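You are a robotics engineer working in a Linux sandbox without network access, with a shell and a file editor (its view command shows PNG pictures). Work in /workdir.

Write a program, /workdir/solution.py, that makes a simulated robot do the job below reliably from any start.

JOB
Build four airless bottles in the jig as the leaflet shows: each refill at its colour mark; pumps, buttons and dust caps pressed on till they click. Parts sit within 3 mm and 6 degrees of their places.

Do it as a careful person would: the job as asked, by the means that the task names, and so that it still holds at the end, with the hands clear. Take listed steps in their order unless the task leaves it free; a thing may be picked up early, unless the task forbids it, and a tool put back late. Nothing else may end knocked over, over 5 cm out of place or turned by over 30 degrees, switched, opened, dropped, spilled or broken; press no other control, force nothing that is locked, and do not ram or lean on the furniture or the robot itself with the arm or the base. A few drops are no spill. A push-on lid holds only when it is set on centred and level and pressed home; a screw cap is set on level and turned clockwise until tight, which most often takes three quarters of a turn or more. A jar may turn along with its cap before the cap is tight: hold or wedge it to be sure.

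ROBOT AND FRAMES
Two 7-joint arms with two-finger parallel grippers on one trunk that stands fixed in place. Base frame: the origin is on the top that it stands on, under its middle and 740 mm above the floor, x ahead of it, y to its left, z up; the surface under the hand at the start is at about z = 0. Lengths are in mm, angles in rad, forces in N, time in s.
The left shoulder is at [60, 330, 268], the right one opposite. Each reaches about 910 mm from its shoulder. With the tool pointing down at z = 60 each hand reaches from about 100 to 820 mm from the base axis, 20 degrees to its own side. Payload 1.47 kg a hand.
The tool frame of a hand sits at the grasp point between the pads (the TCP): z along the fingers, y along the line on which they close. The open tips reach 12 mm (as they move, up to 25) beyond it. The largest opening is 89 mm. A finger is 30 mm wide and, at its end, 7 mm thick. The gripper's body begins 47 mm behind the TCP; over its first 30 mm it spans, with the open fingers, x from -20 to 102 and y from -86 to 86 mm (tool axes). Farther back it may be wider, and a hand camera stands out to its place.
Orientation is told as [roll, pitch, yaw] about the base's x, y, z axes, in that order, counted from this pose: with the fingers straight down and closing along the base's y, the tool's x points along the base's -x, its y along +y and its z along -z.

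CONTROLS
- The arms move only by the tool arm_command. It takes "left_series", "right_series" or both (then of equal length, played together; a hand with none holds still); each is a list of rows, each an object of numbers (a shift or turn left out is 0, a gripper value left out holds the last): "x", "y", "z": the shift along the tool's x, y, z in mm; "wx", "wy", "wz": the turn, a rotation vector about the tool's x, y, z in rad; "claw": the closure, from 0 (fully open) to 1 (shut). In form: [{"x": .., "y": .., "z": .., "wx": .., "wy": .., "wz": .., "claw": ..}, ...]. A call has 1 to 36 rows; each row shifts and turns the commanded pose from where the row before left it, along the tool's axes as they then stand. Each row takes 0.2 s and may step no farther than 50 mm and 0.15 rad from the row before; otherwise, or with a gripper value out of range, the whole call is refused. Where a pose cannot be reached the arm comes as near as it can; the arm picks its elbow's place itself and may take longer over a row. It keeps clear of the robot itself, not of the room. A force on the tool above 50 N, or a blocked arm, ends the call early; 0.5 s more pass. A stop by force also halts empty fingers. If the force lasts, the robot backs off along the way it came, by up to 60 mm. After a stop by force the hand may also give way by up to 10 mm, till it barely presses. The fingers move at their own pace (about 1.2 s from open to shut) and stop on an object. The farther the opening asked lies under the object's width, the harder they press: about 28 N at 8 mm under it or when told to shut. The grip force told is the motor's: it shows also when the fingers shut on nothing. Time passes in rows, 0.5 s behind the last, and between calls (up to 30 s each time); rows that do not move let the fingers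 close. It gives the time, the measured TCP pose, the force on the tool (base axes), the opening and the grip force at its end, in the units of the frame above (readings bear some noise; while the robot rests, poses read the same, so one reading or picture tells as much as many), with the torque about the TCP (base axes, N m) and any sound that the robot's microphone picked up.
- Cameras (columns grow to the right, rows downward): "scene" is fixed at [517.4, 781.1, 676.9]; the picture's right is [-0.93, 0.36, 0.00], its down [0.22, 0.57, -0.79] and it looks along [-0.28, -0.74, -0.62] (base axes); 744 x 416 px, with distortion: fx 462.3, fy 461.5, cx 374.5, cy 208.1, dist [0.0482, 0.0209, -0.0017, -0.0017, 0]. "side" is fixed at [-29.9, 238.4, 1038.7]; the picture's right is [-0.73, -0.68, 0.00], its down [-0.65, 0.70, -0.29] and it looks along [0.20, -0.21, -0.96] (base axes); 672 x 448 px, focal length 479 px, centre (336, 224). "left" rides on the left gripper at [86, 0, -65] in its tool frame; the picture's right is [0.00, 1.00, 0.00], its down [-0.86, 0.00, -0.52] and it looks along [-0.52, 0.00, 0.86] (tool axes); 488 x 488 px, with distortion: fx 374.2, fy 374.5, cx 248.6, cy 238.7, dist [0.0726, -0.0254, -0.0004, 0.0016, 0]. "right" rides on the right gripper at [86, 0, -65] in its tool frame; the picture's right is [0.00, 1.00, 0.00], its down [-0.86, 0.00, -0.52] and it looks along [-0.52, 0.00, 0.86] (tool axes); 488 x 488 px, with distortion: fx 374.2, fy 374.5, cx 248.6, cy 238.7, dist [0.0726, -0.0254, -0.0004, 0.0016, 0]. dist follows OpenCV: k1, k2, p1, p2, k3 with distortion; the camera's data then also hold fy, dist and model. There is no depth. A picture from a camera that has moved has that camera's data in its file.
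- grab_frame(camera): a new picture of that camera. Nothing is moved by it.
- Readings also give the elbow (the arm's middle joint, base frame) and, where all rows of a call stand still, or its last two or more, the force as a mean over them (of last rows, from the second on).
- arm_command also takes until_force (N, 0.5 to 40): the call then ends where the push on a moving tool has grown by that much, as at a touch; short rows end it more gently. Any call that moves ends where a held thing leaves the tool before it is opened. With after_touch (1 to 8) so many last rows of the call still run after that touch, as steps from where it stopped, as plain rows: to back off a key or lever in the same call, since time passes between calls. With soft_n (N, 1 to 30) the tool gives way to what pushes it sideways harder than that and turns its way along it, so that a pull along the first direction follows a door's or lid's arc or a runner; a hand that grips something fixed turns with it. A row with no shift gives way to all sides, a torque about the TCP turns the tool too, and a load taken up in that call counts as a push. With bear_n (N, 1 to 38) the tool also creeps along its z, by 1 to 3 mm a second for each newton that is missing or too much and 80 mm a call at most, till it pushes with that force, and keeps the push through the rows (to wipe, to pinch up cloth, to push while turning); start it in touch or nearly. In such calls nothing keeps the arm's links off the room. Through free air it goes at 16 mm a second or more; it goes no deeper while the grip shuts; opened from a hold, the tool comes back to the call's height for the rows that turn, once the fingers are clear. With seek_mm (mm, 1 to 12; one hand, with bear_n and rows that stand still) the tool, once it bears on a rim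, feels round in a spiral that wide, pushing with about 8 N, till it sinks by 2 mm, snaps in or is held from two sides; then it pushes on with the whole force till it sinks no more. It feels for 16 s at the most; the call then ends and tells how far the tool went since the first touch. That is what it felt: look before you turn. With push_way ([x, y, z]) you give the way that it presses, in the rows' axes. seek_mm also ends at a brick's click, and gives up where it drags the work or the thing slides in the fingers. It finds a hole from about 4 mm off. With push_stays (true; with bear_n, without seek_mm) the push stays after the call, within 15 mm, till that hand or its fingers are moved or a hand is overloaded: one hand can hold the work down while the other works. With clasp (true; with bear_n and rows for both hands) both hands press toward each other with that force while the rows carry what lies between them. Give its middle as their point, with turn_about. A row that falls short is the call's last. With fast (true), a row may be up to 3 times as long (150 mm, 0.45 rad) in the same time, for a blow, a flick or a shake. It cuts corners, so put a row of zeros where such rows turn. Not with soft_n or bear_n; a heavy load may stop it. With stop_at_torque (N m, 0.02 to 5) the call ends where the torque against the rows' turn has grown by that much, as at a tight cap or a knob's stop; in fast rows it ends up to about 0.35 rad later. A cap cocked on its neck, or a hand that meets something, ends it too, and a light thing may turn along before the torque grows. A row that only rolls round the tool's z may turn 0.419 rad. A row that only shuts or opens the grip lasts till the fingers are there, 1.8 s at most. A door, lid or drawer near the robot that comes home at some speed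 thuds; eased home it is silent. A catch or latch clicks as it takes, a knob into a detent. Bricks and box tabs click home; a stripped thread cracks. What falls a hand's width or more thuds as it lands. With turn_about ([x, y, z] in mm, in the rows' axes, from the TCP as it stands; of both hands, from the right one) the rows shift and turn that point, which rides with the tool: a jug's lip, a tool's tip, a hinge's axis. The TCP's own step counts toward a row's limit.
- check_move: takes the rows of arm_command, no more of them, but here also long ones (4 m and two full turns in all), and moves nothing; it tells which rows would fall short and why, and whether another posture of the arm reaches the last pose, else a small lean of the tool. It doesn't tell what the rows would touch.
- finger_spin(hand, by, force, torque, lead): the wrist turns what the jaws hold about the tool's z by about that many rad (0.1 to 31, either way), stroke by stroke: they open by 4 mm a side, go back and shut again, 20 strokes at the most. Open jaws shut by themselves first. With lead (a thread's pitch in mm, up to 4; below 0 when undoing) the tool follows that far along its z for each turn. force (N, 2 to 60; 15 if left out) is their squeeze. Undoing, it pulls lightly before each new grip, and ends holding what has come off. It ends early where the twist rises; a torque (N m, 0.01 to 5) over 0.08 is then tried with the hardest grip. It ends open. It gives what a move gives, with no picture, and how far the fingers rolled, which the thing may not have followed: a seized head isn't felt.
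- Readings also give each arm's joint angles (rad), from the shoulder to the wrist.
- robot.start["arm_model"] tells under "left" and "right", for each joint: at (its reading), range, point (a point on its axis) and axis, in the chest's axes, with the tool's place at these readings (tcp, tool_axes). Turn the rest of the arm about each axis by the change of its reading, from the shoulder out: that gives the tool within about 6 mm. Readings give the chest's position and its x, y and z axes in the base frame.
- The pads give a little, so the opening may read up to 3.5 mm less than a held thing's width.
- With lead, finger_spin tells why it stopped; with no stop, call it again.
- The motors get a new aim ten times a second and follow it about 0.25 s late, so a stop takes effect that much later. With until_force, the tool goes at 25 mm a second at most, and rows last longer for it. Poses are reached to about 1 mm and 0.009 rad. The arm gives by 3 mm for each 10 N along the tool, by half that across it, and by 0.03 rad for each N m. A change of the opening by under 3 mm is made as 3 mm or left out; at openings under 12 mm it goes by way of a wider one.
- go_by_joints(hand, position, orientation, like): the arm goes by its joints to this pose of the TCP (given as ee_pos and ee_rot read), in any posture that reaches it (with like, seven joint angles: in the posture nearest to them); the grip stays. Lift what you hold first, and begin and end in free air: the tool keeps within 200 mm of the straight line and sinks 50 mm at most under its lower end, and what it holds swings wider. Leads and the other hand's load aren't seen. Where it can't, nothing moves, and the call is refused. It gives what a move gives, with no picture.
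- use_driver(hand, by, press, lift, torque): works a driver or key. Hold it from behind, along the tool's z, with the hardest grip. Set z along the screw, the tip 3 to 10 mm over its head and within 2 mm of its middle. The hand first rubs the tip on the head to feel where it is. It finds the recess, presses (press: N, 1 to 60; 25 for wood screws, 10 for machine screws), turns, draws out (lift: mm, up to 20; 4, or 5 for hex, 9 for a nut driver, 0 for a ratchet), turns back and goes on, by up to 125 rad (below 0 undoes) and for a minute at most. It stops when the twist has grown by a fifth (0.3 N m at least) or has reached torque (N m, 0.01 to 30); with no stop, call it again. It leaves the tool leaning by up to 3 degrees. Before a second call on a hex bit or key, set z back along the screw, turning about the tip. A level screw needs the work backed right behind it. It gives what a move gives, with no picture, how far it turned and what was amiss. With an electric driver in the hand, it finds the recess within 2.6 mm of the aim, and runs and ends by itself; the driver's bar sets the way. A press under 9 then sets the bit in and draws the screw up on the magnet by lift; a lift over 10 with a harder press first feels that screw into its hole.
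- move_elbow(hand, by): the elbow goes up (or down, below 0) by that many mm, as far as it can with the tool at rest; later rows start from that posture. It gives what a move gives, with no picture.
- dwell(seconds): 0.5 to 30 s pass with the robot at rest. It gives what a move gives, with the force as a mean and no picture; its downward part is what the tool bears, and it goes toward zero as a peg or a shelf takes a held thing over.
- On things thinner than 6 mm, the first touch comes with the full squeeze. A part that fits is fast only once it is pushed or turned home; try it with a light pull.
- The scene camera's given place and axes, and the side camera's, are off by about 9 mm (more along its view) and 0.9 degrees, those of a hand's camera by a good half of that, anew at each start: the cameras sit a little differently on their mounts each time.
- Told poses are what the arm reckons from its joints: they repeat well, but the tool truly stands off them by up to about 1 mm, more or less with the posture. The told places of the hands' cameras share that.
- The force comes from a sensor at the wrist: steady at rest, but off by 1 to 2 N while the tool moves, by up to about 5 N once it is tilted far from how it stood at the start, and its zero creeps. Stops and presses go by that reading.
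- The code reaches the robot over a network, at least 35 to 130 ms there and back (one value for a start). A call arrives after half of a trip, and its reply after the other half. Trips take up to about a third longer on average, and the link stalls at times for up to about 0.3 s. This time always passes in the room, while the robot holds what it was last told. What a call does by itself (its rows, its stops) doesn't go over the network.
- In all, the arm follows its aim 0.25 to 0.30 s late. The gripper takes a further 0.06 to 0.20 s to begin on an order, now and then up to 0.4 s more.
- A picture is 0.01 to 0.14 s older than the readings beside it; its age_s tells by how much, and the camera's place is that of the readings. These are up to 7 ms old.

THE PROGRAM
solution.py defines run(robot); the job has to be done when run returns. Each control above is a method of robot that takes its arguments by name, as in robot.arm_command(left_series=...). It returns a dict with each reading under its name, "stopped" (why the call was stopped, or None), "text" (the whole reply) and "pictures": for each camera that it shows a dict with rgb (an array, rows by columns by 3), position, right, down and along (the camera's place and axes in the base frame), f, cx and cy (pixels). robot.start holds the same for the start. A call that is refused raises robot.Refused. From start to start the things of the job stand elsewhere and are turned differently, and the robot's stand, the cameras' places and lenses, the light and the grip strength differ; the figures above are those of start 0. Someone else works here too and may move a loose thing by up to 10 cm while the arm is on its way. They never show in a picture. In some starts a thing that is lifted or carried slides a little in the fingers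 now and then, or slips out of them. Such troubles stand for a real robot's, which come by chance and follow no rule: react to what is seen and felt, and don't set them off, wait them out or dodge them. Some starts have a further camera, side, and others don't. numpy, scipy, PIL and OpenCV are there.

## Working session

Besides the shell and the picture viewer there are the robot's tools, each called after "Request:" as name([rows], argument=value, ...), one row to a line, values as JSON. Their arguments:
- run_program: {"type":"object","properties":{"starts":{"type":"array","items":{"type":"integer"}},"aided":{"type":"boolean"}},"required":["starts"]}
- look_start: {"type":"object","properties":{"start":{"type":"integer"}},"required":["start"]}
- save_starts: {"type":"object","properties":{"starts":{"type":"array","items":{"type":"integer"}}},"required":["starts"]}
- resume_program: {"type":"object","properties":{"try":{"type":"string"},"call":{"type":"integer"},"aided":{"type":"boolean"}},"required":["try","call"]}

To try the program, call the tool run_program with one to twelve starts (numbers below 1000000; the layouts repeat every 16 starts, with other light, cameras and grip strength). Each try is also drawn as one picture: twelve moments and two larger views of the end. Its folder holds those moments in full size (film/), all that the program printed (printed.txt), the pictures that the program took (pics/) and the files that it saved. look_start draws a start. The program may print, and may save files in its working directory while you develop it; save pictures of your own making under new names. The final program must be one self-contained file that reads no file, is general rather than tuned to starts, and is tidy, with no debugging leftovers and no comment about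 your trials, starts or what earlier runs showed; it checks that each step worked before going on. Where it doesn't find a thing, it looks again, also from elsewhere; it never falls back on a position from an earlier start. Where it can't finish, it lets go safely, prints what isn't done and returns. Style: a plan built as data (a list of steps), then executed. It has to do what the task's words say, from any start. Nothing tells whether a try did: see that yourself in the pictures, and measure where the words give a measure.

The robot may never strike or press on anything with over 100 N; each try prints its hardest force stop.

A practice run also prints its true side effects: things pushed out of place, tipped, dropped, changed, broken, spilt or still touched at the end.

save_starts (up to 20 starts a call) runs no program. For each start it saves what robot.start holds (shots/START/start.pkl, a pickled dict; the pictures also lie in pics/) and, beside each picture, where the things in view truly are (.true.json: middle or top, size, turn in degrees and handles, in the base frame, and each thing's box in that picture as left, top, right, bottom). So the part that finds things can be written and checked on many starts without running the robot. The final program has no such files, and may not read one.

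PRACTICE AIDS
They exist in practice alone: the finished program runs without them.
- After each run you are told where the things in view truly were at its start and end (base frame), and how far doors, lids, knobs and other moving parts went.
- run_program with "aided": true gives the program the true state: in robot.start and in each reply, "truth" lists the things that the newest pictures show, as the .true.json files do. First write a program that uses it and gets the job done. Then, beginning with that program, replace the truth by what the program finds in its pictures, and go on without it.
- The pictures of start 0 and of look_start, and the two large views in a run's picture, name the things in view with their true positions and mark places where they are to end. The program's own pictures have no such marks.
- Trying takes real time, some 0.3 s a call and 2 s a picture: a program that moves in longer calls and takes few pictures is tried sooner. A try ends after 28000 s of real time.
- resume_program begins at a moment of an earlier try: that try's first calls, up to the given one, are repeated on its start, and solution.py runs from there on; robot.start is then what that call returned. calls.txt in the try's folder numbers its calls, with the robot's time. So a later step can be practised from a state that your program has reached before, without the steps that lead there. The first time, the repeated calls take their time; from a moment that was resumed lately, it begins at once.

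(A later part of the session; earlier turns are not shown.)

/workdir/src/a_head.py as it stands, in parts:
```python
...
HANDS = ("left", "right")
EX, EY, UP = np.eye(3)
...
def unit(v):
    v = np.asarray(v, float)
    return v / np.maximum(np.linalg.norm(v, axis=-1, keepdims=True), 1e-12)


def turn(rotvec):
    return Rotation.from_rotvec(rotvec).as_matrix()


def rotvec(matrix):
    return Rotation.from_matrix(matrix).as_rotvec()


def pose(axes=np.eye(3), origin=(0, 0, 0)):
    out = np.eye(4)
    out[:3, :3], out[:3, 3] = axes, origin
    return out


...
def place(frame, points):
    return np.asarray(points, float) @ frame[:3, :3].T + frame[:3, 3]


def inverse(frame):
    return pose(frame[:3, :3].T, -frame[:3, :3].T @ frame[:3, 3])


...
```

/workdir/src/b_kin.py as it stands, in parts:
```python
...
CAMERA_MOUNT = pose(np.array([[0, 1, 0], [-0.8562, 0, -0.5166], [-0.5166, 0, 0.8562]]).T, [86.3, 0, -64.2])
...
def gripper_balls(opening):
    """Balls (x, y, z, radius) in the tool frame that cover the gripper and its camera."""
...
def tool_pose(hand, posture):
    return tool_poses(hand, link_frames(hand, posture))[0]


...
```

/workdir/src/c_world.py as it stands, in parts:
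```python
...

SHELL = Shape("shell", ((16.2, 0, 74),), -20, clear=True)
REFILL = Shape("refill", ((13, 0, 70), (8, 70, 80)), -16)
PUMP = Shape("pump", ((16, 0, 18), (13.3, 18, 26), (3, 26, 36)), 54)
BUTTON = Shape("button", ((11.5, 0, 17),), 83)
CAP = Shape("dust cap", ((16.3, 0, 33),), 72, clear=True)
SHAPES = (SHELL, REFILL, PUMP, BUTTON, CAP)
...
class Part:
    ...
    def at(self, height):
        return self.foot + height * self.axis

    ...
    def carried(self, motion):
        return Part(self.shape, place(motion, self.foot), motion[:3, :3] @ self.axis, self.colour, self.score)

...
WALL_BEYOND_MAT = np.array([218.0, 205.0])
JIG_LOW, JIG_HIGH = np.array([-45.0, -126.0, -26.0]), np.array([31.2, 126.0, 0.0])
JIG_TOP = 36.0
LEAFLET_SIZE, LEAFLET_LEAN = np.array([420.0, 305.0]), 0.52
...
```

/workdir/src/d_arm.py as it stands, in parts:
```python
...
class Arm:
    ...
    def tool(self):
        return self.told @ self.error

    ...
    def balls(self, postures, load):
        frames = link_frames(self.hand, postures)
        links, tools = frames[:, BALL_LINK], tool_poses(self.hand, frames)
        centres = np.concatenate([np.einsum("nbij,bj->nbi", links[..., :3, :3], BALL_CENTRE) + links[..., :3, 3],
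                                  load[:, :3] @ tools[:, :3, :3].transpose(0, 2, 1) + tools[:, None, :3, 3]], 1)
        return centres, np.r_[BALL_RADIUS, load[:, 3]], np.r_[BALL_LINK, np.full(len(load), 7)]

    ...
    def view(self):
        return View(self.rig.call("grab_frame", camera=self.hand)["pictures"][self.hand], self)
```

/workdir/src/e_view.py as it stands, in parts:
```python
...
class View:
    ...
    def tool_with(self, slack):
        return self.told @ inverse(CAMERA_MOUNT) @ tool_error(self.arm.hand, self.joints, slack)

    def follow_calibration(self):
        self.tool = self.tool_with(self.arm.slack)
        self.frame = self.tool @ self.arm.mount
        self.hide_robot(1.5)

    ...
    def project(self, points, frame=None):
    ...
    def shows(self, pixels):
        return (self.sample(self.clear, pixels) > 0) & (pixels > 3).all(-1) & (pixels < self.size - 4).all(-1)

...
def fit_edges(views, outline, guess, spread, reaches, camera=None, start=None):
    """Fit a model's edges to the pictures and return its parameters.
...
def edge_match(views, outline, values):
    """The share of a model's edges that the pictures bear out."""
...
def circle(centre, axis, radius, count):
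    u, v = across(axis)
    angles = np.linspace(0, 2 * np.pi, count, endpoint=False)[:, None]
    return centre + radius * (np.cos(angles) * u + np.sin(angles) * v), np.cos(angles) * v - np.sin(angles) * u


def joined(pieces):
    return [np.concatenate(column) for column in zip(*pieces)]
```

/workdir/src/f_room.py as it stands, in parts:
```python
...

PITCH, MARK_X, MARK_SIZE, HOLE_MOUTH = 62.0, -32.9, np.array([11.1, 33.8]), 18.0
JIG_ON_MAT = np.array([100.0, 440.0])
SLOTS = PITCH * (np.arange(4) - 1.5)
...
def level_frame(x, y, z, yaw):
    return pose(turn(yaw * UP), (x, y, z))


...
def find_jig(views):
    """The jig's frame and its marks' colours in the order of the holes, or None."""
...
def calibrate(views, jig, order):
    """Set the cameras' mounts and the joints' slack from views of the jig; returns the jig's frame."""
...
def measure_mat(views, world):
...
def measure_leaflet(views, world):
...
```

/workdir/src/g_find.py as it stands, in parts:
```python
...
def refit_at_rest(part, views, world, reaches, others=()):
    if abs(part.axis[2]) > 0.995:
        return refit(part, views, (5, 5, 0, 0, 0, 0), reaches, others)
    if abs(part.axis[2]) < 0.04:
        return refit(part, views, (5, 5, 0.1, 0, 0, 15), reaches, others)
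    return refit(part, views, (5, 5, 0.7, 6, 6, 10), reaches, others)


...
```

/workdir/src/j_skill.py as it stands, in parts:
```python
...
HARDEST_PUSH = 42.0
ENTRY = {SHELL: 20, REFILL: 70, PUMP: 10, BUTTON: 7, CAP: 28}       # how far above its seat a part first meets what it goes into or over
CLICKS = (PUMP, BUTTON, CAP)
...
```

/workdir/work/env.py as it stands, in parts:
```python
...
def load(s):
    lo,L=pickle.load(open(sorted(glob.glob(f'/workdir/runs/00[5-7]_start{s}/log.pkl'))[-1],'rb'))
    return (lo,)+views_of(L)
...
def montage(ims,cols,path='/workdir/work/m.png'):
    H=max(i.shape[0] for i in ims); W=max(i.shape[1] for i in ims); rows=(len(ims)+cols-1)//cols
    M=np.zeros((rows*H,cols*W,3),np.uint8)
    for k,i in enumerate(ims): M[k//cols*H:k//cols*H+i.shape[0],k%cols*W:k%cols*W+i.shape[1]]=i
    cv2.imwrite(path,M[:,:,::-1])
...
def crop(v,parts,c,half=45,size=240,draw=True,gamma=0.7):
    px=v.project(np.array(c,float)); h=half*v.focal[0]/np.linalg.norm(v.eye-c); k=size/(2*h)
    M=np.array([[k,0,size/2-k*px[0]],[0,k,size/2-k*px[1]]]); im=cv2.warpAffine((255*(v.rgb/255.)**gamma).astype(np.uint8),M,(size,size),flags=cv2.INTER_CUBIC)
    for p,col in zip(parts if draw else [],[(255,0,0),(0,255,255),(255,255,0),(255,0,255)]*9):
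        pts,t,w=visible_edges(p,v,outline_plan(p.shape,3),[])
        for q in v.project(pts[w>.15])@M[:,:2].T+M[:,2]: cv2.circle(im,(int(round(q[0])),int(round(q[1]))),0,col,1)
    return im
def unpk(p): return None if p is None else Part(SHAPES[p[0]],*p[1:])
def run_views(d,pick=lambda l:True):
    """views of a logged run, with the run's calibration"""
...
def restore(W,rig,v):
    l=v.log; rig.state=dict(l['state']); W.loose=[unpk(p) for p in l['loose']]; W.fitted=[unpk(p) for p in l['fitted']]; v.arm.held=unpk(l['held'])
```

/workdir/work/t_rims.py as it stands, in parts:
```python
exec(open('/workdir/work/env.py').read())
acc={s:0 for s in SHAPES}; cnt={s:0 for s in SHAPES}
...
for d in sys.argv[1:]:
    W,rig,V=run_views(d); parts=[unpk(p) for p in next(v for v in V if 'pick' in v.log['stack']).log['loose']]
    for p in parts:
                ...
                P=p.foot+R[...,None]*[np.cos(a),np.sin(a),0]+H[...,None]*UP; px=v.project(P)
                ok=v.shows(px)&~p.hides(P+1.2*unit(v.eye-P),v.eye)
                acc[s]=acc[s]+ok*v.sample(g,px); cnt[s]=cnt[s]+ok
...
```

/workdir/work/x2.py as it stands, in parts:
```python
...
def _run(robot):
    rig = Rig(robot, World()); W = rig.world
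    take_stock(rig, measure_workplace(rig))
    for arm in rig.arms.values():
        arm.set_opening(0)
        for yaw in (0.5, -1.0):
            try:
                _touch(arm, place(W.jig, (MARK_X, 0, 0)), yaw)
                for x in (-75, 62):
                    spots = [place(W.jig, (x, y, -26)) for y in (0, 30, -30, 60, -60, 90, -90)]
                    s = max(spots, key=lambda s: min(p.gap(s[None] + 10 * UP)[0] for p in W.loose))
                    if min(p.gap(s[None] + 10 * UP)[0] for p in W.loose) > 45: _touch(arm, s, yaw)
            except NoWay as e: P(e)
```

```bash
cd /workdir && grep -E 'TOUCH|stopped|Error|finds|reach' runs/021_start1/out.txt | cut -c1-230; grep -A21 '< take_stock' runs/021_start1/out.txt | cut -c1-100
```

```text
[ 176  289.6]       . l 3 {'until_force': 3} [257.2 -79.9  62. ] F [-0.2  1.1  2.3] w 0.0  stopped in row 3 (left hand): the force on the tool changed by as much as was asked; the commanded pose now li 
[ 184  297.3] TOUCH left [256.7  -79.47  36.  ] 0.0 [62.02  2.4  62.02  4.7  62.02  6.3  62.02  8.4 ]
[ 185  298.7] the left arm can't reach its aim
[ 189  304.8]       . l 3 {'until_force': 3} [257.3 -79.2  62.1] F [0.4 0.2 1.1] w 0.0  stopped in row 3 (left hand): the force on the tool changed by as much as was asked; the commanded pose now li 
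[ 197  312.4] TOUCH left [256.7  -79.47  36.  ] 0.0 [62.12  2.9  62.12  6.7  62.12  9.8  62.12 11.2 ]
[ 202  319.5]       . l 3 {'until_force': 3} [ 214.5 -170.    33.7] F [ 0.4 -0.1  0.7] w 0.0  stopped in row 3 (left hand): the force on the tool changed by as much as was asked; the commanded pose now li 
[ 210  327.1] TOUCH left [ 214.52 -169.44   10.  ] 0.0 [33.73  2.2  33.73  4.5  33.73  6.7  33.73  8.9 ]
[ 217  338.7]       . l 3 {'until_force': 3} [351.4 -19.2  34. ] F [0.3 0.3 0.9] w 0.0  stopped in row 3 (left hand): the force on the tool changed by as much as was asked; the commanded pose now li 
[ 225  346.4] TOUCH left [351.65 -19.56  10.  ] 0.0 [33.99  3.2  33.99  5.6  33.99  8.3  33.99 10.8 ]
[ 235  366.1]       . r 3 {'until_force': 3} [256. -79.  62.] F [0.  0.2 0.1] w 0.0  stopped in row 3 (right hand): the force on the tool passed its limit at 50 N (the readings are from after the stops so far: 1, the hardest at 50
[ 243  373.8] TOUCH right [256.7  -79.47  36.  ] 0.0 [61.81  2.9  61.81  4.2  61.71  7.7  61.71 10.8 ]
[ 247  379.3]       . r 3 {'until_force': 3} [ 214.2 -169.8   34.1] F [-0.3 -0.3  0.8] w 0.0  stopped in row 3 (right hand): the force on the tool changed by as much as was asked; the commanded pose now l stops so far: 1, the hard
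[ 255  386.9] TOUCH right [ 214.52 -169.44   10.  ] 0.0 [34.11  3.4  33.91  6.8  33.91 10.9  33.91 14.2 ]
[ 260  394.2]       . r 3 {'until_force': 3} [351.8 -20.1  33.9] F [-0.3 -0.3  0.6] w 0.0  stopped in row 3 (right hand): the force on the tool changed by as much as was asked; the commanded pose now l stops so far: 1, the hardest
[ 268  403.1] TOUCH right [351.65 -19.56  10.  ] 0.0 [33.77  5.7  33.67  8.3  33.67 10.8  33.67 13.2 ]
[ 272  410.9]       . r 3 {'until_force': 3} [257.2 -79.1  61.8] F [-0.1 -0.2  0.3] w 0.0  stopped in row 3 (right hand): the force on the tool changed by as much as was asked; the commanded pose now l stops so far: 1, the hardest
[ 280  418.6] TOUCH right [256.7  -79.47  36.  ] 0.0 [62.04  2.7  62.04  5.2  62.04  7.3  62.04  9.8 ]
[ 284  424.1]       . r 3 {'until_force': 3} [ 213.9 -169.9   34. ] F [-0.4 -0.4  0.4] w 0.0  stopped in row 3 (right hand): the force on the tool changed by as much as was asked; the commanded pose now l stops so far: 1, the hard
[ 292  431.9] TOUCH right [ 214.52 -169.44   10.  ] 0.0 [34.02  3.9  34.02  6.2  34.02 10.8  34.02 14.5 ]
[ 297  439.1]       . r 3 {'until_force': 3} [351.4 -19.9  33.9] F [-0.7 -1.   1.1] w 0.0  stopped in row 3 (right hand): the force on the tool changed by as much as was asked; the commanded pose now l stops so far: 1, the hardest
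[ 305  446.7] TOUCH right [351.65 -19.56  10.  ] 0.3 [33.86  3.   33.86  5.5  33.86  7.8  33.86 10.  ]
[ 168  274.3] < take_stock None 
        shell[413.8 142.2  47. ](0.68)
        shell[ 369.3 -177.1   47. ](0.65)
        shell[164.  224.5  37. ](0.49)
        shell[389.6 -79.9  47. ](0.54)
        refill[430.6 203.6  50. ]yellow(0.67)
        refill[382.  229.7  50. ]pink(0.66)
        refill[329.9 241.8  50. ]blue(0.66)
        refill[237.9 230.3  50. ]green(0.61)
        pump[ 426.  -128.1   28. ](0.40)
        pump[ 476.1 -253.7   28. ](0.44)
        pump[391.9  59.7  28. ](0.39)
        pump[207.6 -38.2  28. ](0.42)
        button[ 332.2 -428.5   18.5](0.70)
        button[ 370.1 -471.9   18.5](0.69)
        button[ 206.3 -268.1   18.5](0.65)
        button[ 494.3 -339.4   18.5](0.60)
        dust cap[ 377.6 -340.5   26.5](0.62)
        dust cap[ 287.6 -460.2   26.5](0.59)
        dust cap[ 196.1 -471.8   26.5](0.43)
        dust cap[ 490.  -471.8   26.5](0.46) 35.1s
[ 169  278.7]       . l 1  [310.7 398.9 470.1] F [ 0.3  0.2 -0.1] w 0.0   
```

```bash
cd /workdir
sed -i 's/^JIG_TOP = 36.0/JIG_TOP = 38.0/; s/np.array(\[-45.0, -126.0, -26.0\])/np.array([-45.0, -126.0, -28.0])/; s/((16.2, 0, 74),), -20/((16.2, 0, 74),), -22/; s/(8, 70, 80)), -16)/(8, 70, 80)), -18)/; s/(3, 26, 36)), 54)/(3, 26, 36)), 52)/; s/((11.5, 0, 17),), 83)/((11.5, 0, 17),), 81)/; s/((16.3, 0, 33),), 72/((16.3, 0, 33),), 70/' src/c_world.py && sed -i 's/ENTRY = {SHELL: 20/ENTRY = {SHELL: 22/' src/j_skill.py
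cat > work/j3.py <<'E'
exec(open('/workdir/work/env.py').read())
# jig dims free
def edges(d):
    pitch,mx,mw,ml,x0,x1,hy,r=d; S=pitch*(np.arange(4)-1.5); ms=np.array([mw,ml])
    def seg(a,b,n): return np.linspace(a,b,n+2)[1:-1],np.tile(unit(np.subtract(b,a)),(n,1))
    def rect(lo,hi,na,nb):
        c=[(lo[0],lo[1],0),(hi[0],lo[1],0),(hi[0],hi[1],0),(lo[0],hi[1],0)]
        return [seg(a,b,n) for a,b,n in zip(c,c[1:]+c[:1],(na,nb,na,nb))]
    return joined(rect((x0,-hy),(x1,hy),9,30)+[s for y in S for s in rect([mx,y]-ms/2,[mx,y]+ms/2,3,10)]+[circle(np.array([0,y,0.]),UP,r,24) for y in S])
for d in sys.argv[1:]:
    W,rig,V=run_views(d,lambda l:'measure_workplace' in l['stack'] or 'survey' in l['stack'] and not l['loose'])
    for a in rig.arms.values(): a.mount,a.slack=CAMERA_MOUNT,np.zeros(7)
    for v in V: v.follow_calibration()
    J,order=find_jig(V); J=calibrate(V,J,order)
    base={h:(a.mount,a.slack) for h,a in rig.arms.items()}
    V=[v for v in V if v.shows(v.project(place(J,[(MARK_X,y,0) for y in SLOTS]))).any()]
    def errors(hand,values):
        own=values[12+12*HANDS.index(hand):][:12]
        return CAMERA_MOUNT@pose(turn(own[3:6]/100),own[:3]),np.append(own[6:]/100,0)
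    def camera(view,values):
        m,s=errors(view.arm.hand,values); return view.tool_with(s)@m
    def outline(view,values):
        F=J@level_frame(*values[:3],values[3]/100); p,t=edges(values[4:12]); return place(F,p),t@F[:3,:3].T,np.full(len(p),.25)
    g=np.r_[0,0,0,0,PITCH,MARK_X,MARK_SIZE,JIG_LOW[0],JIG_HIGH[0],JIG_HIGH[1],HOLE_MOUTH,np.zeros(24)]
    st=g.copy()
    for i,h in enumerate(HANDS):
        m=inverse(CAMERA_MOUNT)@base[h][0]; st[12+12*i:24+12*i]=np.r_[m[:3,3],100*rotvec(m[:3,:3]),100*base[h][1][:6]]
    for zs in (0,5):
        x=fit_edges(V,outline,g,np.r_[20,20,zs,5,[2]*8,2*([5]*3+[1]*3+[.25]*6)],(1.5,1.2,.9,.9,.9,.9),camera,st.copy())
        print(d,len(V),x[:12],x[12:15],x[24:27],round(edge_match([ (setattr(v,'frame',camera(v,x)) or v) for v in V],outline,x),3))
E
(python3 work/j3.py 021_start1 020_start0 020_start2 > /tmp/a.txt &  python3 work/j3.py 020_start5 020_start9 > /tmp/b.txt; wait); cat /tmp/a.txt /tmp/b.txt
```

```text
021_start1 24 [  0.24   0.19   0.     0.06  62.09 -33.01  11.1   33.77 -45.11  31.24 126.22  18.03] [0.81 0.29 1.26] [ -1.43   1.72 -12.69] 0.861
021_start1 24 [  0.13   0.19  -0.47   0.07  62.08 -33.01  11.1   33.77 -45.12  31.23 126.19  18.03] [0.79 0.23 1.44] [ -1.45   1.59 -12.48] 0.861
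020_start0 22 [ -0.05   0.24   0.    -0.02  62.05 -32.99  11.22  33.75 -44.91  31.11 126.07  18.19] [2.16 5.94 4.05] [-4.69  3.19  1.67] 0.882
020_start0 22 [ -0.31   0.11  -0.79  -0.06  62.03 -32.98  11.22  33.77 -44.91  31.1  126.04  18.18] [2.1  5.62 4.41] [-4.57  3.12  1.8 ] 0.885
020_start2 22 [ -0.02   0.1    0.     0.04  62.   -32.97  11.23  33.86 -44.87  31.04 125.95  18.21] [-0.35  1.89 -0.75] [ 0.72 -0.25  2.84] 0.906
020_start2 22 [ -0.13   0.07  -0.31   0.02  61.99 -32.96  11.23  33.86 -44.87  31.03 125.92  18.21] [-0.35  1.8  -0.59] [ 0.66 -0.23  2.95] 0.906
020_start5 23 [  0.02   0.33   0.     0.12  61.99 -32.97  11.21  33.83 -44.88  31.06 125.89  18.18] [2.78 0.07 0.47] [-0.13 -4.97  4.77] 0.9
020_start5 23 [  0.04   0.34   0.07   0.12  61.99 -32.97  11.21  33.84 -44.88  31.06 125.9   18.18] [2.78 0.09 0.44] [-0.13 -4.97  4.75] 0.9
020_start9 22 [ -0.01   0.13   0.     0.1   62.01 -32.95  11.22  33.87 -44.92  31.11 126.    18.18] [-7.    3.32 10.91] [-0.65  6.82  3.74] 0.884
020_start9 22 [ -0.33   0.06  -0.69   0.06  61.98 -32.94  11.22  33.89 -44.9   31.09 125.95  18.17] [-7.02  3.13 11.19] [-0.68  6.72  3.89] 0.884
```

```bash
cd /workdir && sed -i 's/62.0, -32.9, np.array(\[11.1, 33.8\]), 18.0/62.0, -33.0, np.array([11.2, 33.85]), 18.2/' src/f_room.py && sed -i 's/np.array(\[31.2, 126.0, 0.0\])/np.array([31.0, 126.0, 0.0])/' src/c_world.py
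cat > work/recal.py <<'E'
exec(open('/workdir/work/env.py').read())
# recalibrate logged runs with the present constants; rewrites log.pkl's calibration
for d in sys.argv[1:]:
    W,rig,V=run_views(d,lambda l:'measure_workplace' in l['stack'] or 'survey' in l['stack'] and not l['loose'])
    for a in rig.arms.values(): a.mount,a.slack=CAMERA_MOUNT,np.zeros(7)
    for v in V: v.follow_calibration()
    J,order=find_jig(V); W.jig=calibrate(V,J,order); measure_mat(V,W); measure_leaflet(V,W)
    p=sorted(glob.glob(f'/workdir/runs/{d}*'))[-1]+'/log.pkl'; L,w,m=pickle.load(open(p,'rb'))
    pickle.dump((L,(W.mat_low,W.mat_high,W.jig,W.leaflet,W.colours),{h:(a.mount,a.slack) for h,a in rig.arms.items()}),open(p,'wb'))
    print(d,W.jig[:3,3],W.mat_low-W.jig[:2,3],W.leaflet[:3,3]-W.jig[:3,3])
E
(python3 work/recal.py 021_start1 020_start0 020_start2 016_start1 > /tmp/a.txt &  python3 work/recal.py 020_start5 020_start9 018_start1 019_start1 > /tmp/b.txt; wait); cat /tmp/a.txt /tmp/b.txt
sed -i "s/parts=\[unpk(p) for p in next(v for v in V if 'pick' in v.log\['stack'\]).log\['loose'\]\]/parts=[unpk(p) for p in next((v for v in V if 'pick' in v.log['stack']),V[-1]).log['loose']]/; s/~p.hides(P+1.2\*unit(v.eye-P),v.eye)/~p.hides(P+3.5*unit(v.eye-P),v.eye)/" work/t_rims.py; python3 work/t_rims.py 021_start1 020_start2 020_start5 020_start9 016_start1
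```

```text
021_start1 [290.06 -79.87  38.  ] [-101.54 -439.5 ] [229.81  -0.13 -38.  ]
020_start0 [290.51 120.03  38.  ] [-101.54 -439.8 ] [229.8    0.22 -38.  ]
020_start2 [289.63  20.39  38.  ] [-101.69 -440.31] [230.26  -0.07 -38.  ]
016_start1 [289.86 -79.48  38.  ] [-101.55 -440.16] [229.95  -0.15 -38.  ]
020_start5 [289.74 119.68  38.  ] [-101.69 -439.74] [229.89   0.22 -38.  ]
020_start9 [289.42 119.91  38.  ] [-101.62 -440.36] [229.78  -0.28 -38.  ]
shell 118 [(16.5, 74.0, 0.29), (16.7, 1.4, 0.41)]
refill 48 [(8.1, 79.0, 0.42), (8.1, 70.0, 0.43), (13.1, 68.8, 0.42), (13.1, 2.6, 0.45)]
pump 96 [(0.1, 40.8, 0.23), (1.3, 32.2, 0.24), (13.5, 25.4, 0.39), (2.9, 25.2, 0.26), (1.7, 23.4, 0.26), (11.9, 22.2, 0.27), (16.5, 18.0, 0.31)]
button 42 [(11.3, 16.4, 0.51), (11.7, 0.4, 0.39)]
dust cap 28 [(16.7, 32.2, 0.32), (16.7, 0.2, 0.44)]Traceback (most recent call last):
  File "/workdir/work/recal.py", line 4, in <module>
    W,rig,V=run_views(d,lambda l:'measure_workplace' in l['stack'] or 'survey' in l['stack'] and not l['loose'])
            ~~~~~~~~~^^^^^^^^^^^^^^^^^^^^^^^^^^^^^^^^^^^^^^^^^^^^^^^^^^^^^^^^^^^^^^^^^^^^^^^^^^^^^^^^^^^^^^^^^^^
  File "<string>", line 47, in run_views
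TypeError: 'int' object is not subscriptable
```

View /workdir/work/m.png

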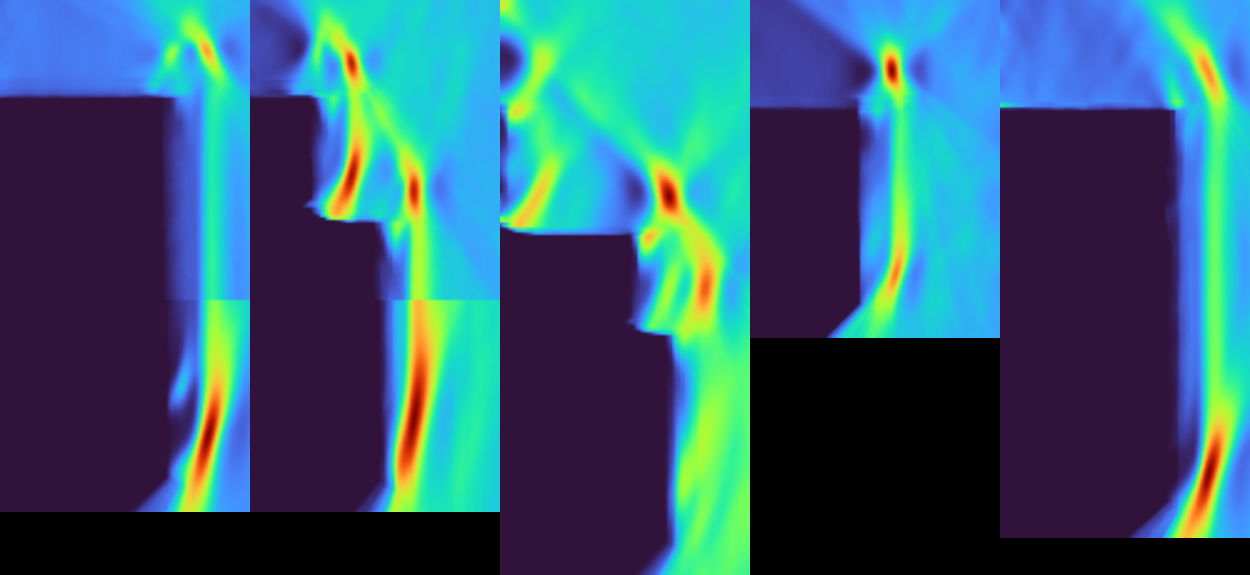

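```bash
cd /workdir && grep -h REFUSED runs/*/out.txt | wc -l; grep REFUSED runs/0{13,14,15,16,17,18,19,21}*/out.txt runs/020_start{0,5,9}/out.txt | cut -c1-330 | head; grep -B3 -A3 "> pick" runs/020_start2/out.txt | grep -E "pick|choose" | tail -3 | cut -c1-200
cat > work/t_self.py <<'E'
exec(open('/workdir/work/env.py').read())
W,rig,V=run_views('020_start2',lambda l:l['n']>200 and l['n']<222); restore(W,rig,V[-1]); a=rig.arms['left']
for q in ([1.25,-0.6,-0.23,2.62,1.89,-0.44,1.46],[1.38,-0.72,-0.35,2.69,2.34,-0.81,1.52],[1.44,-0.8,-0.43,2.76,2.74,-1.12,1.54],[1.55,-0.86,-0.48,2.77,2.76,-1.19,1.63],[1.55,-0.86,-0.48,2.77,2.76,-1.19,-1.77]):
    c,r,l=a.balls(np.array([q]),gripper_balls(50)); c=c[0]
    D=np.linalg.norm(c[:,None]-c,axis=-1)-r[:,None]-r
    print(tool_pose('left',q)[:3,3],tool_pose('left',q)[:3,2],{(i,j):round(D[np.ix_(l==i,l==j)].min()) for i in range(8) for j in range(i+2,8) if D[np.ix_(l==i,l==j)].min()<45})
E
python3 work/t_self.py; sed -n '218,228p' runs/020_start2/calls.txt
```

```text
18
runs/014_start1/out.txt:[ 217  319.3] REFUSED go_by_joints it found no way there; nothing moved {'left': array([ 1.85, -0.7 , -0.6 ,  2.63,  1.68, -0.47, -0.49]), 'right': array([-0.92, -0.66,  0.33,  1.86,  0.21,  1.91,  2.55])} left [ 1.71 -0.49 -0.59  2.51  0.75  0.23 -0.23] [ 278.18 -115.59  332.46]
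runs/016_start1/out.txt:[ 219  333.1] REFUSED go_by_joints it found no way there; nothing moved {'left': array([ 1.72, -0.63, -0.52,  2.61,  1.75, -0.45, -2.12]), 'right': array([-0.91, -0.66,  0.33,  1.86,  0.21,  1.91,  2.56])} left [ 1.5  -0.44 -0.42  2.5   0.82  0.25 -1.72] [ 296.41 -105.51  325.37]
runs/016_start1/out.txt:[ 464  625.8] REFUSED go_by_joints it found no way there; nothing moved {'left': array([-0.07, -0.61, -0.11,  1.87, -0.07,  1.87, -2.27]), 'right': array([ 1.52, -0.78, -0.7 ,  2.68,  2.05, -0.69,  2.29])} right [ 1.29 -0.76 -0.53  2.65  1.33 -0.04  2.38] [428.7  -69.94 359.82]
runs/020_start0/out.txt:[  82  119.1] REFUSED go_by_joints it found no way there; nothing moved {'left': array([ 0.11, -0.62, -0.21,  1.86, -0.12,  1.89, -2.71]), 'right': array([-0.33, -1.21,  0.61,  2.82,  0.47,  1.4 ,  0.53])} right [-0.36 -1.47  0.57  3.11  0.61  1.58  0.4 ] [ 194.96 -288.28  127.48]
runs/020_start0/out.txt:[  83  120.2] REFUSED go_by_joints it found no way there; nothing moved {'left': array([ 0.11, -0.62, -0.21,  1.86, -0.12,  1.89, -2.71]), 'right': array([-0.31, -1.32,  0.57,  2.97,  0.52,  1.47,  0.49])} right [-0.36 -1.47  0.57  3.11  0.61  1.58  0.4 ] [ 194.96 -288.28  127.48]
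runs/020_start0/out.txt:[  84  121.1] REFUSED go_by_joints it found no way there; nothing moved {'left': array([ 0.11, -0.62, -0.21,  1.86, -0.12,  1.89, -2.71]), 'right': array([-0.37, -1.42,  0.6 ,  3.04,  0.59,  1.56,  0.41])} right [-0.36 -1.47  0.57  3.11  0.61  1.58  0.4 ] [ 194.96 -288.28  127.48]
runs/020_start0/out.txt:[  85  122.0] REFUSED go_by_joints it found no way there; nothing moved {'left': array([ 0.11, -0.62, -0.21,  1.86, -0.12,  1.89, -2.71]), 'right': array([-0.33, -1.42,  0.56,  3.08,  0.58,  1.55,  0.43])} right [-0.36 -1.47  0.57  3.11  0.61  1.58  0.4 ] [ 194.96 -288.28  127.48]
runs/020_start0/out.txt:[  86  122.9] REFUSED go_by_joints it found no way there; nothing moved {'left': array([ 0.11, -0.62, -0.21,  1.86, -0.12,  1.89, -2.71]), 'right': array([-0.33, -1.43,  0.55,  3.1 ,  0.58,  1.55,  0.43])} right [-0.36 -1.47  0.57  3.11  0.61  1.58  0.4 ] [ 194.96 -288.28  127.48]
[ 275  357.2]  > choose_move  refill[289.   51.1  60. ]green(0.00)
[ 275  357.2]  < choose_move [Move(left refill[162.2 263.6  40. ]green(0.70) -> refill[289.   51.1  73. ](0.00) pitch 0 open 44 toolz [ 0.  0. -1.]) True]  0.6s
[ 275  357.2]  > pick Move(left refill[162.2 263.6  40. ]green(0.70) -> refill[289.   51.1  73. ](0.00) pitch 0 open 44 toolz [ 0.  0. -1.])
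[389.81  91.84 302.15] [ 0.66 -0.49 -0.57] {(0, 2): 32}
[307.93 189.8  223.57] [ 0.49 -0.22 -0.84] {(0, 2): 32, (4, 6): 24}
[181.4  257.54 186.21] [ 0.07 -0.02 -1.  ] {(0, 2): 32, (1, 7): 19, (4, 6): 2}
[162.24 262.04 189.21] [-0.   -0.01 -1.  ] {(0, 2): 32, (0, 7): 42, (1, 7): 15, (2, 7): 42, (4, 6): -2}
[162.24 262.04 189.21] [-0.   -0.01 -1.  ] {(0, 2): 32, (1, 7): 11, (4, 6): -2}
218 285.4 s arm_command
219 287.4 s arm_command
220 287.4 s grab_frame
221 289.9 s go_by_joints
222 291.8 s go_by_joints
223 293.3 s go_by_joints
224 294.3 s go_by_joints
225 295.3 s go_by_joints
226 296.2 s go_by_joints
227 297.3 s arm_command
228 298.4 s go_by_jointsgrep: runs/015*/out.txt: No such file or directory
grep: runs/017*/out.txt: No such file or directory
grep: runs/018*/out.txt: No such file or directory
grep: runs/019*/out.txt: No such file or directory
```

```bash
cd /workdir && cat work/t_find.py work/par.sh; python3 - <<'E'
import pickle
print(type(pickle.load(open('/workdir/work/parts5.pkl','rb'))[0]) if 0 else '')
E
```

```text
exec(open('/workdir/work/env.py').read())
NAME={'outer shell':SHELL,'serum refill':REFILL,'airless pump':PUMP,'push button':BUTTON,'dust cap':CAP}
for s in [int(a) for a in sys.argv[1:]] or STARTS:
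    W,arms,V=setup(s); t=time.time(); F,rest=find_parts(V,W,[]); T=truth(s); err=[]; notes=[]
    pickle.dump([(SHAPES.index(p.shape),p.foot,p.axis,p.colour,p.score) for p in F],open(f'/workdir/work/parts{s}.pkl','wb'))
    for q in T:
        p=min(F,key=lambda p:np.linalg.norm(p.centre-q['centre'])); d=p.centre-q['centre']
        if p.shape is not NAME[q['name']] or np.linalg.norm(d)>2.2 or abs(np.degrees(np.arccos(abs(p.axis[2])))-q['tilt'])>5: notes.append(f"   BAD {q['name']} {q['centre']} tilt {q['tilt']} got {p.shape.name} {d.round(1)} {p.axis} {p.score:.2f}")
        else: err.append(d)
    print(s,[sum(p.shape is x for p in F) for x in SHAPES],''.join(sorted(p.colour[0] for p in F if p.colour)),'minscore',[round(min([p.score for p in F if p.shape is x]+[9]),2) for x in SHAPES],'err',np.mean(err,0)[:2],np.std(err,0)[:2],'rest',[(*l.mean(0)[:2].round(),len(l)) for l in rest],round(time.time()-t),'s')
    for p in F:
        if p.axis[2]<.99 or p.score<.45: notes.append(f"   odd {p.shape.name} {p.centre.round()} {p.axis} {p.score:.2f}")
    print('\n'.join(notes).replace('np.float64',''))
export OMP_NUM_THREADS=1 OPENBLAS_NUM_THREADS=1
p=$1; shift; a=(); b=(); i=0; for s in "$@"; do if [ $((i%2)) = 0 ]; then a+=($s); else b+=($s); fi; i=$((i+1)); done
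python3 $p ${a[@]} > /tmp/a.txt 2>&1 & python3 $p ${b[@]} > /tmp/b.txt 2>&1; wait
cat /tmp/a.txt /tmp/b.txt | sed 's/np.float64//g' | grep -v -e leaflet -e '^$' | cut -c1-260
```

```bash
cd /workdir && rm -f work/cache*.pkl && cat > work/v4.py <<'E'
exec(open('/workdir/work/env.py').read())
W,rig,V=run_views('016_start1',lambda l:'pick' in l['stack'] or 'measure_hold' in l['stack'])
ims=[]; seen={}
for i,v in enumerate(V):
    if 'measure_hold' in v.log['stack'] and 'pick' in V[i-1].log['stack']:
        restore(W,rig,v); h=v.arm.held; seen[h.shape]=seen.get(h.shape,0)+1
        if seen[h.shape]!=2: continue
        restore(W,rig,V[i-1]); p=min((p for p in W.loose if p.shape is h.shape),key=lambda p:np.linalg.norm(p.centre-V[i-1].tool[:3,3]))
        p=refit_at_rest(p,V[i-2:i],W,(2,1,1)); half=max(26,h.shape.height*.6)
        ims+=[[crop(V[i-2],[p],p.centre,half,300,False),crop(V[i-1],[p],p.centre,half,300,False),crop(v,[],h.carried(v.tool).at(0),42,300,False)]]
montage([r[k] for k in range(3) for r in ims],5)
E
python3 work/v4.py
```

```text
Traceback (most recent call last):
  File "/workdir/work/v4.py", line 11, in <module>
    montage([r[k] for k in range(3) for r in ims],5)
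    ~~~~~~~^^^^^^^^^^^^^^^^^^^^^^^^^^^^^^^^^^^^^^^^^
  File "<string>", line 20, in montage
ValueError: max() iterable argument is empty
```

View /workdir/work/m.png

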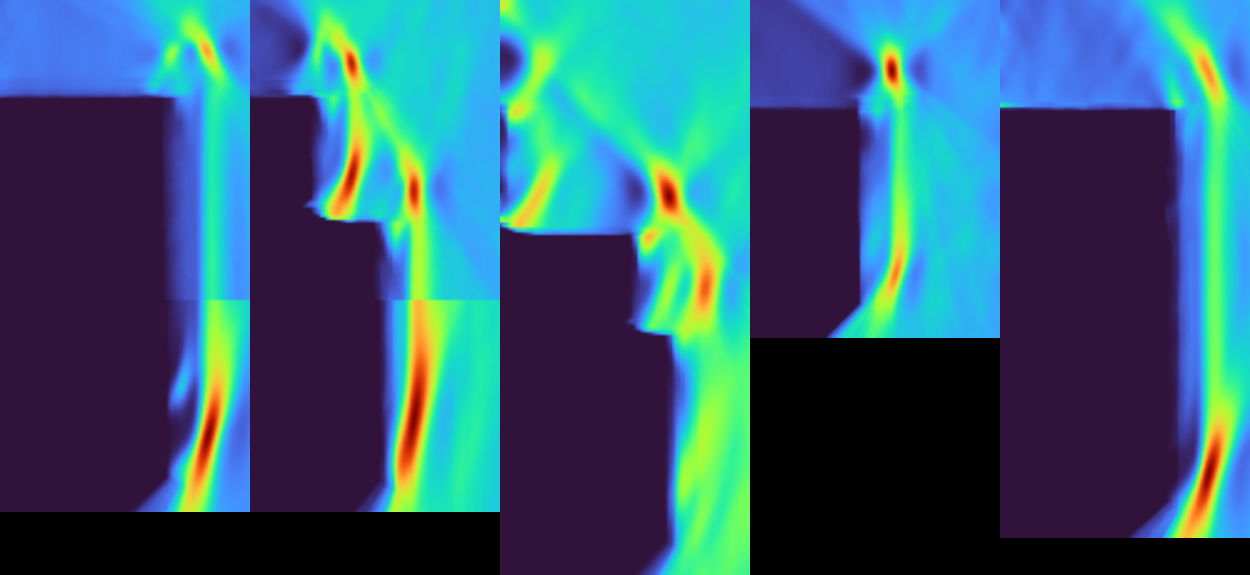

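```bash
cd /workdir && python3 - <<'E'
import pickle,collections
L,_,_=pickle.load(open('runs/016_start1/log.pkl','rb'))
print(collections.Counter(tuple(l['stack']) for l in L)); 
import glob; print(len(L),len(glob.glob('runs/016_start1/pics/*.png')))
E
```

```text
Counter({('run', 'run', 'fit_part', 'pick', 'view'): 40, ('run', 'run', 'fit_part', 'insert', 'aim', 'view'): 29, ('run', 'run', 'fit_part', 'view'): 20, ('run', 'run', 'measure_workplace', 'survey', 'look', 'view'): 18, ('run', 'run', 'take_stock', 'look_round', 'look', 'view'): 18, ('run', 'run', 'measure_workplace', 'look', 'view'): 16})
141 145
```

```bash
cd /workdir && sed -i "s/'measure_hold' in/'aim' in/g" work/v4.py && python3 work/v4.py
```

```text
(no output)
```

View /workdir/work/m.png

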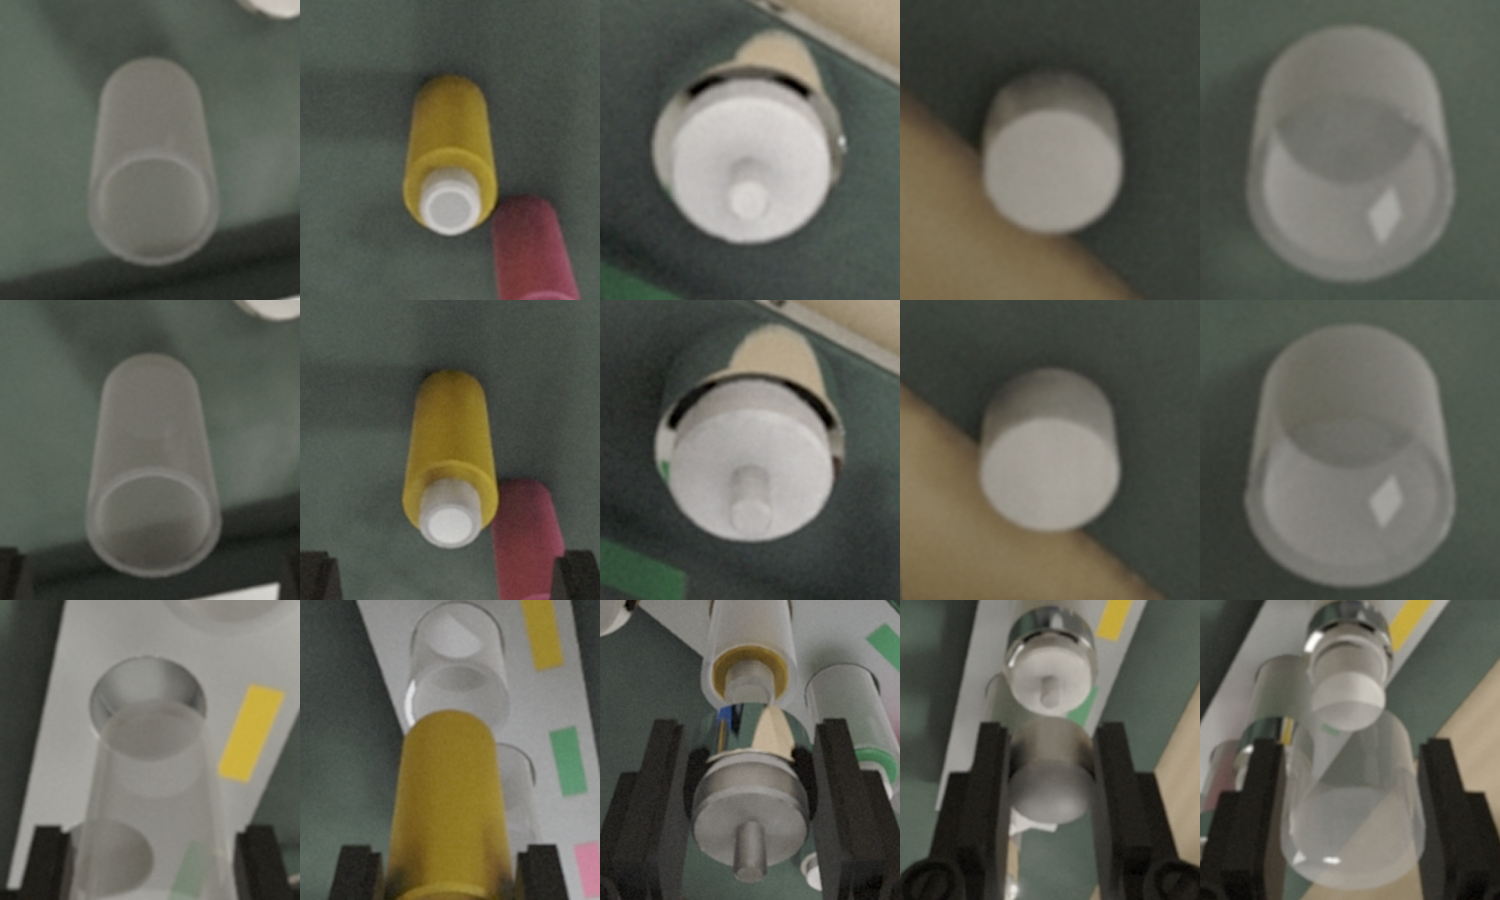

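```bash
cd /workdir && cat > work/v5.py <<'E'
exec(open('/workdir/work/env.py').read())
ims=[]
for d,spots in (('020_start9',[(131.5,231.9,16),(409,60,60)]),('020_start5',[(164,-127,16)]),('020_start0',None)):
    W,rig,V=run_views(d,lambda l:'look_round' in l['stack'] or 'set_down' in l['stack'] and l['held'] is None)
    if spots is None:
        spots=[unpk(p).centre for p in V[0].log['loose'] if p[0]==4 and abs(p[2][2])<.5]
    for c in spots:
        c=np.array(c,float); vs=[v for v in V if np.linalg.norm(v.project(c)-v.middle)<170 and v.shows(v.project(c)) and np.linalg.norm(v.eye-c)<260 and (c[2]<50 or 'set_down' in v.log['stack'])][:3]
        print(d,c,[(v.n,(v.eye-c).round()) for v in vs])
        ims+=[crop(v,[],c,50 if d[-1]=='9' else 30,330,False) for v in vs]+[np.zeros((330,330,3),np.uint8)]*(3-len(vs))
n=len(ims)//3
montage([ims[3*j+i] for i in range(3) for j in range(n)],n)
E
python3 work/v5.py
```

```text
Traceback (most recent call last):
  File "/workdir/work/v5.py", line 8, in <module>
    c=np.array(c,float); vs=[v for v in V if np.linalg.norm(v.project(c)-v.middle)<170 and v.shows(v.project(c)) and np.linalg.norm(v.eye-c)<260 and (c[2]<50 or 'set_down' in v.log['stack'])][:3]
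                                                                                           ~~~~~~~^^^^^^^^^^^^^^
  File "/workdir/src/e_view.py", line 78, in shows
    return (self.sample(self.clear, pixels) > 0) & (pixels > 3).all(-1) & (pixels < self.size - 4).all(-1)
            ~~~~~~~~~~~^^^^^^^^^^^^^^^^^^^^
  File "/workdir/src/e_view.py", line 75, in sample
    return values.reshape(-1, *image.shape[2:])[:len(flat)].reshape(*np.shape(pixels)[:-1], *image.shape[2:])
           ~~~~~~~~~~~~~~~~~~~~~~~~~~~~~~~~~~~~~~~~~~~~~~~~~~~~~~~~^^^^^^^^^^^^^^^^^^^^^^^^^^^^^^^^^^^^^^^^^^
TypeError: reshape() takes exactly 1 argument (0 given)
```

View /workdir/work/m.png

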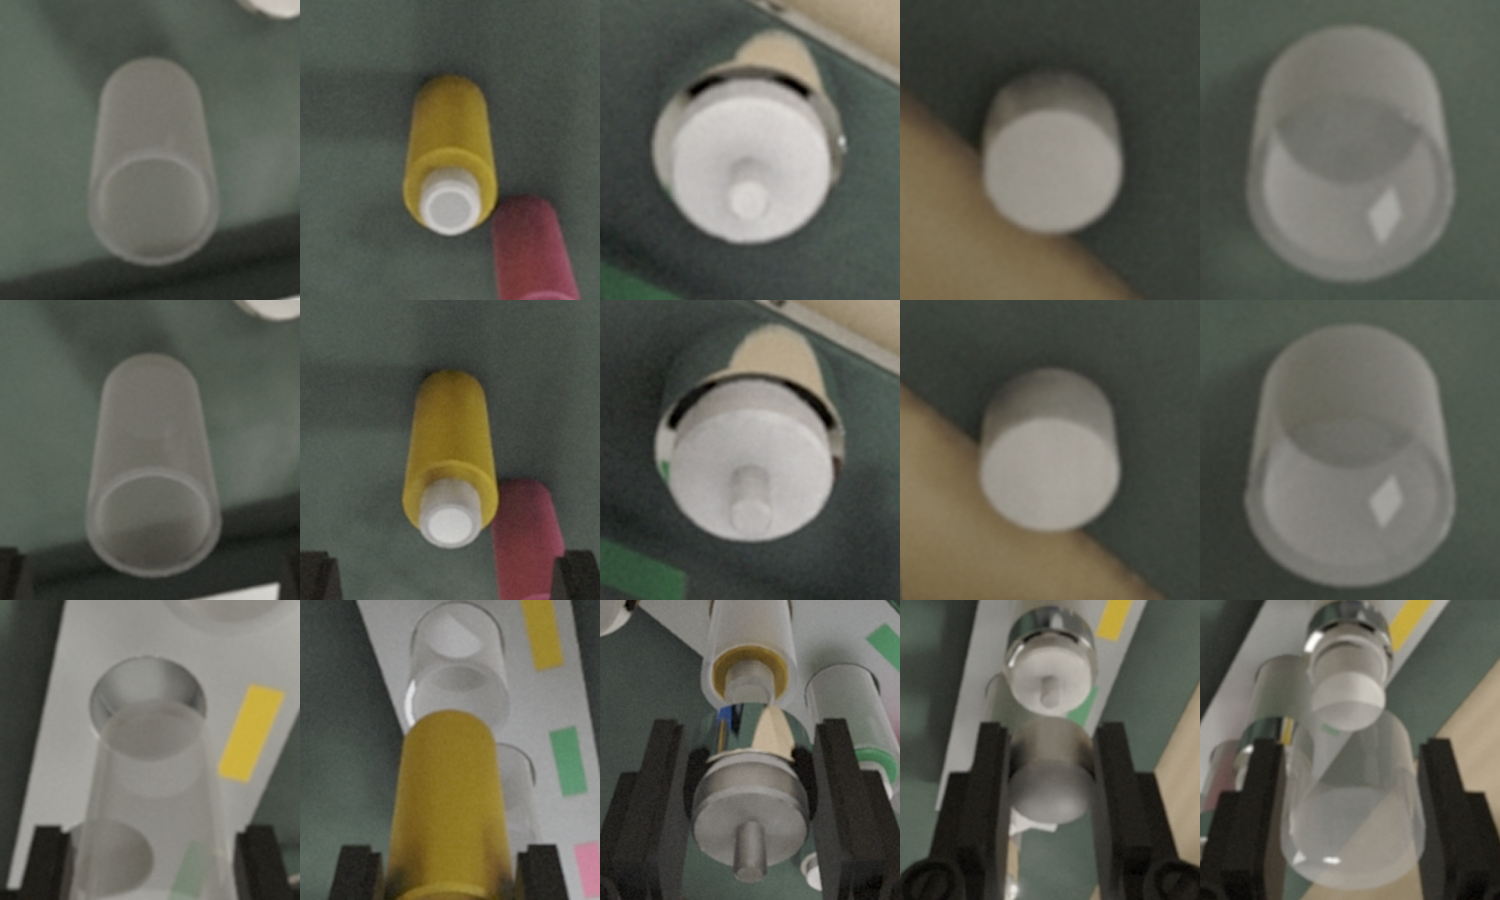

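```bash
cd /workdir && sed -i 's/\.reshape(\*np.shape(pixels)\[:-1\], \*image.shape\[2:\])/.reshape(np.shape(pixels)[:-1] + image.shape[2:])/' src/e_view.py && python3 work/v5.py
```

```text
020_start9 [131.5 231.9  16. ] [(115, array([-70.,  -7., 176.])), (118, array([  32., -107.,  154.])), (120, array([ -23., -109.,  153.]))]
020_start9 [409.  60.  60.] [(196, array([-10.,  35., 225.])), (202, array([-112.,   -7.,  140.])), (205, array([ 62., -91., 141.]))]
020_start5 [ 164. -127.   16.] [(100, array([-115.,   35.,  154.])), (105, array([ 91., -82., 154.])), (107, array([ 90.,  83., 155.]))]
020_start0 [ 530.   -156.16   16.29] [(110, array([-112.,   30.,  162.])), (115, array([  31., -112.,  162.])), (118, array([ 23., 114., 162.]))]
```

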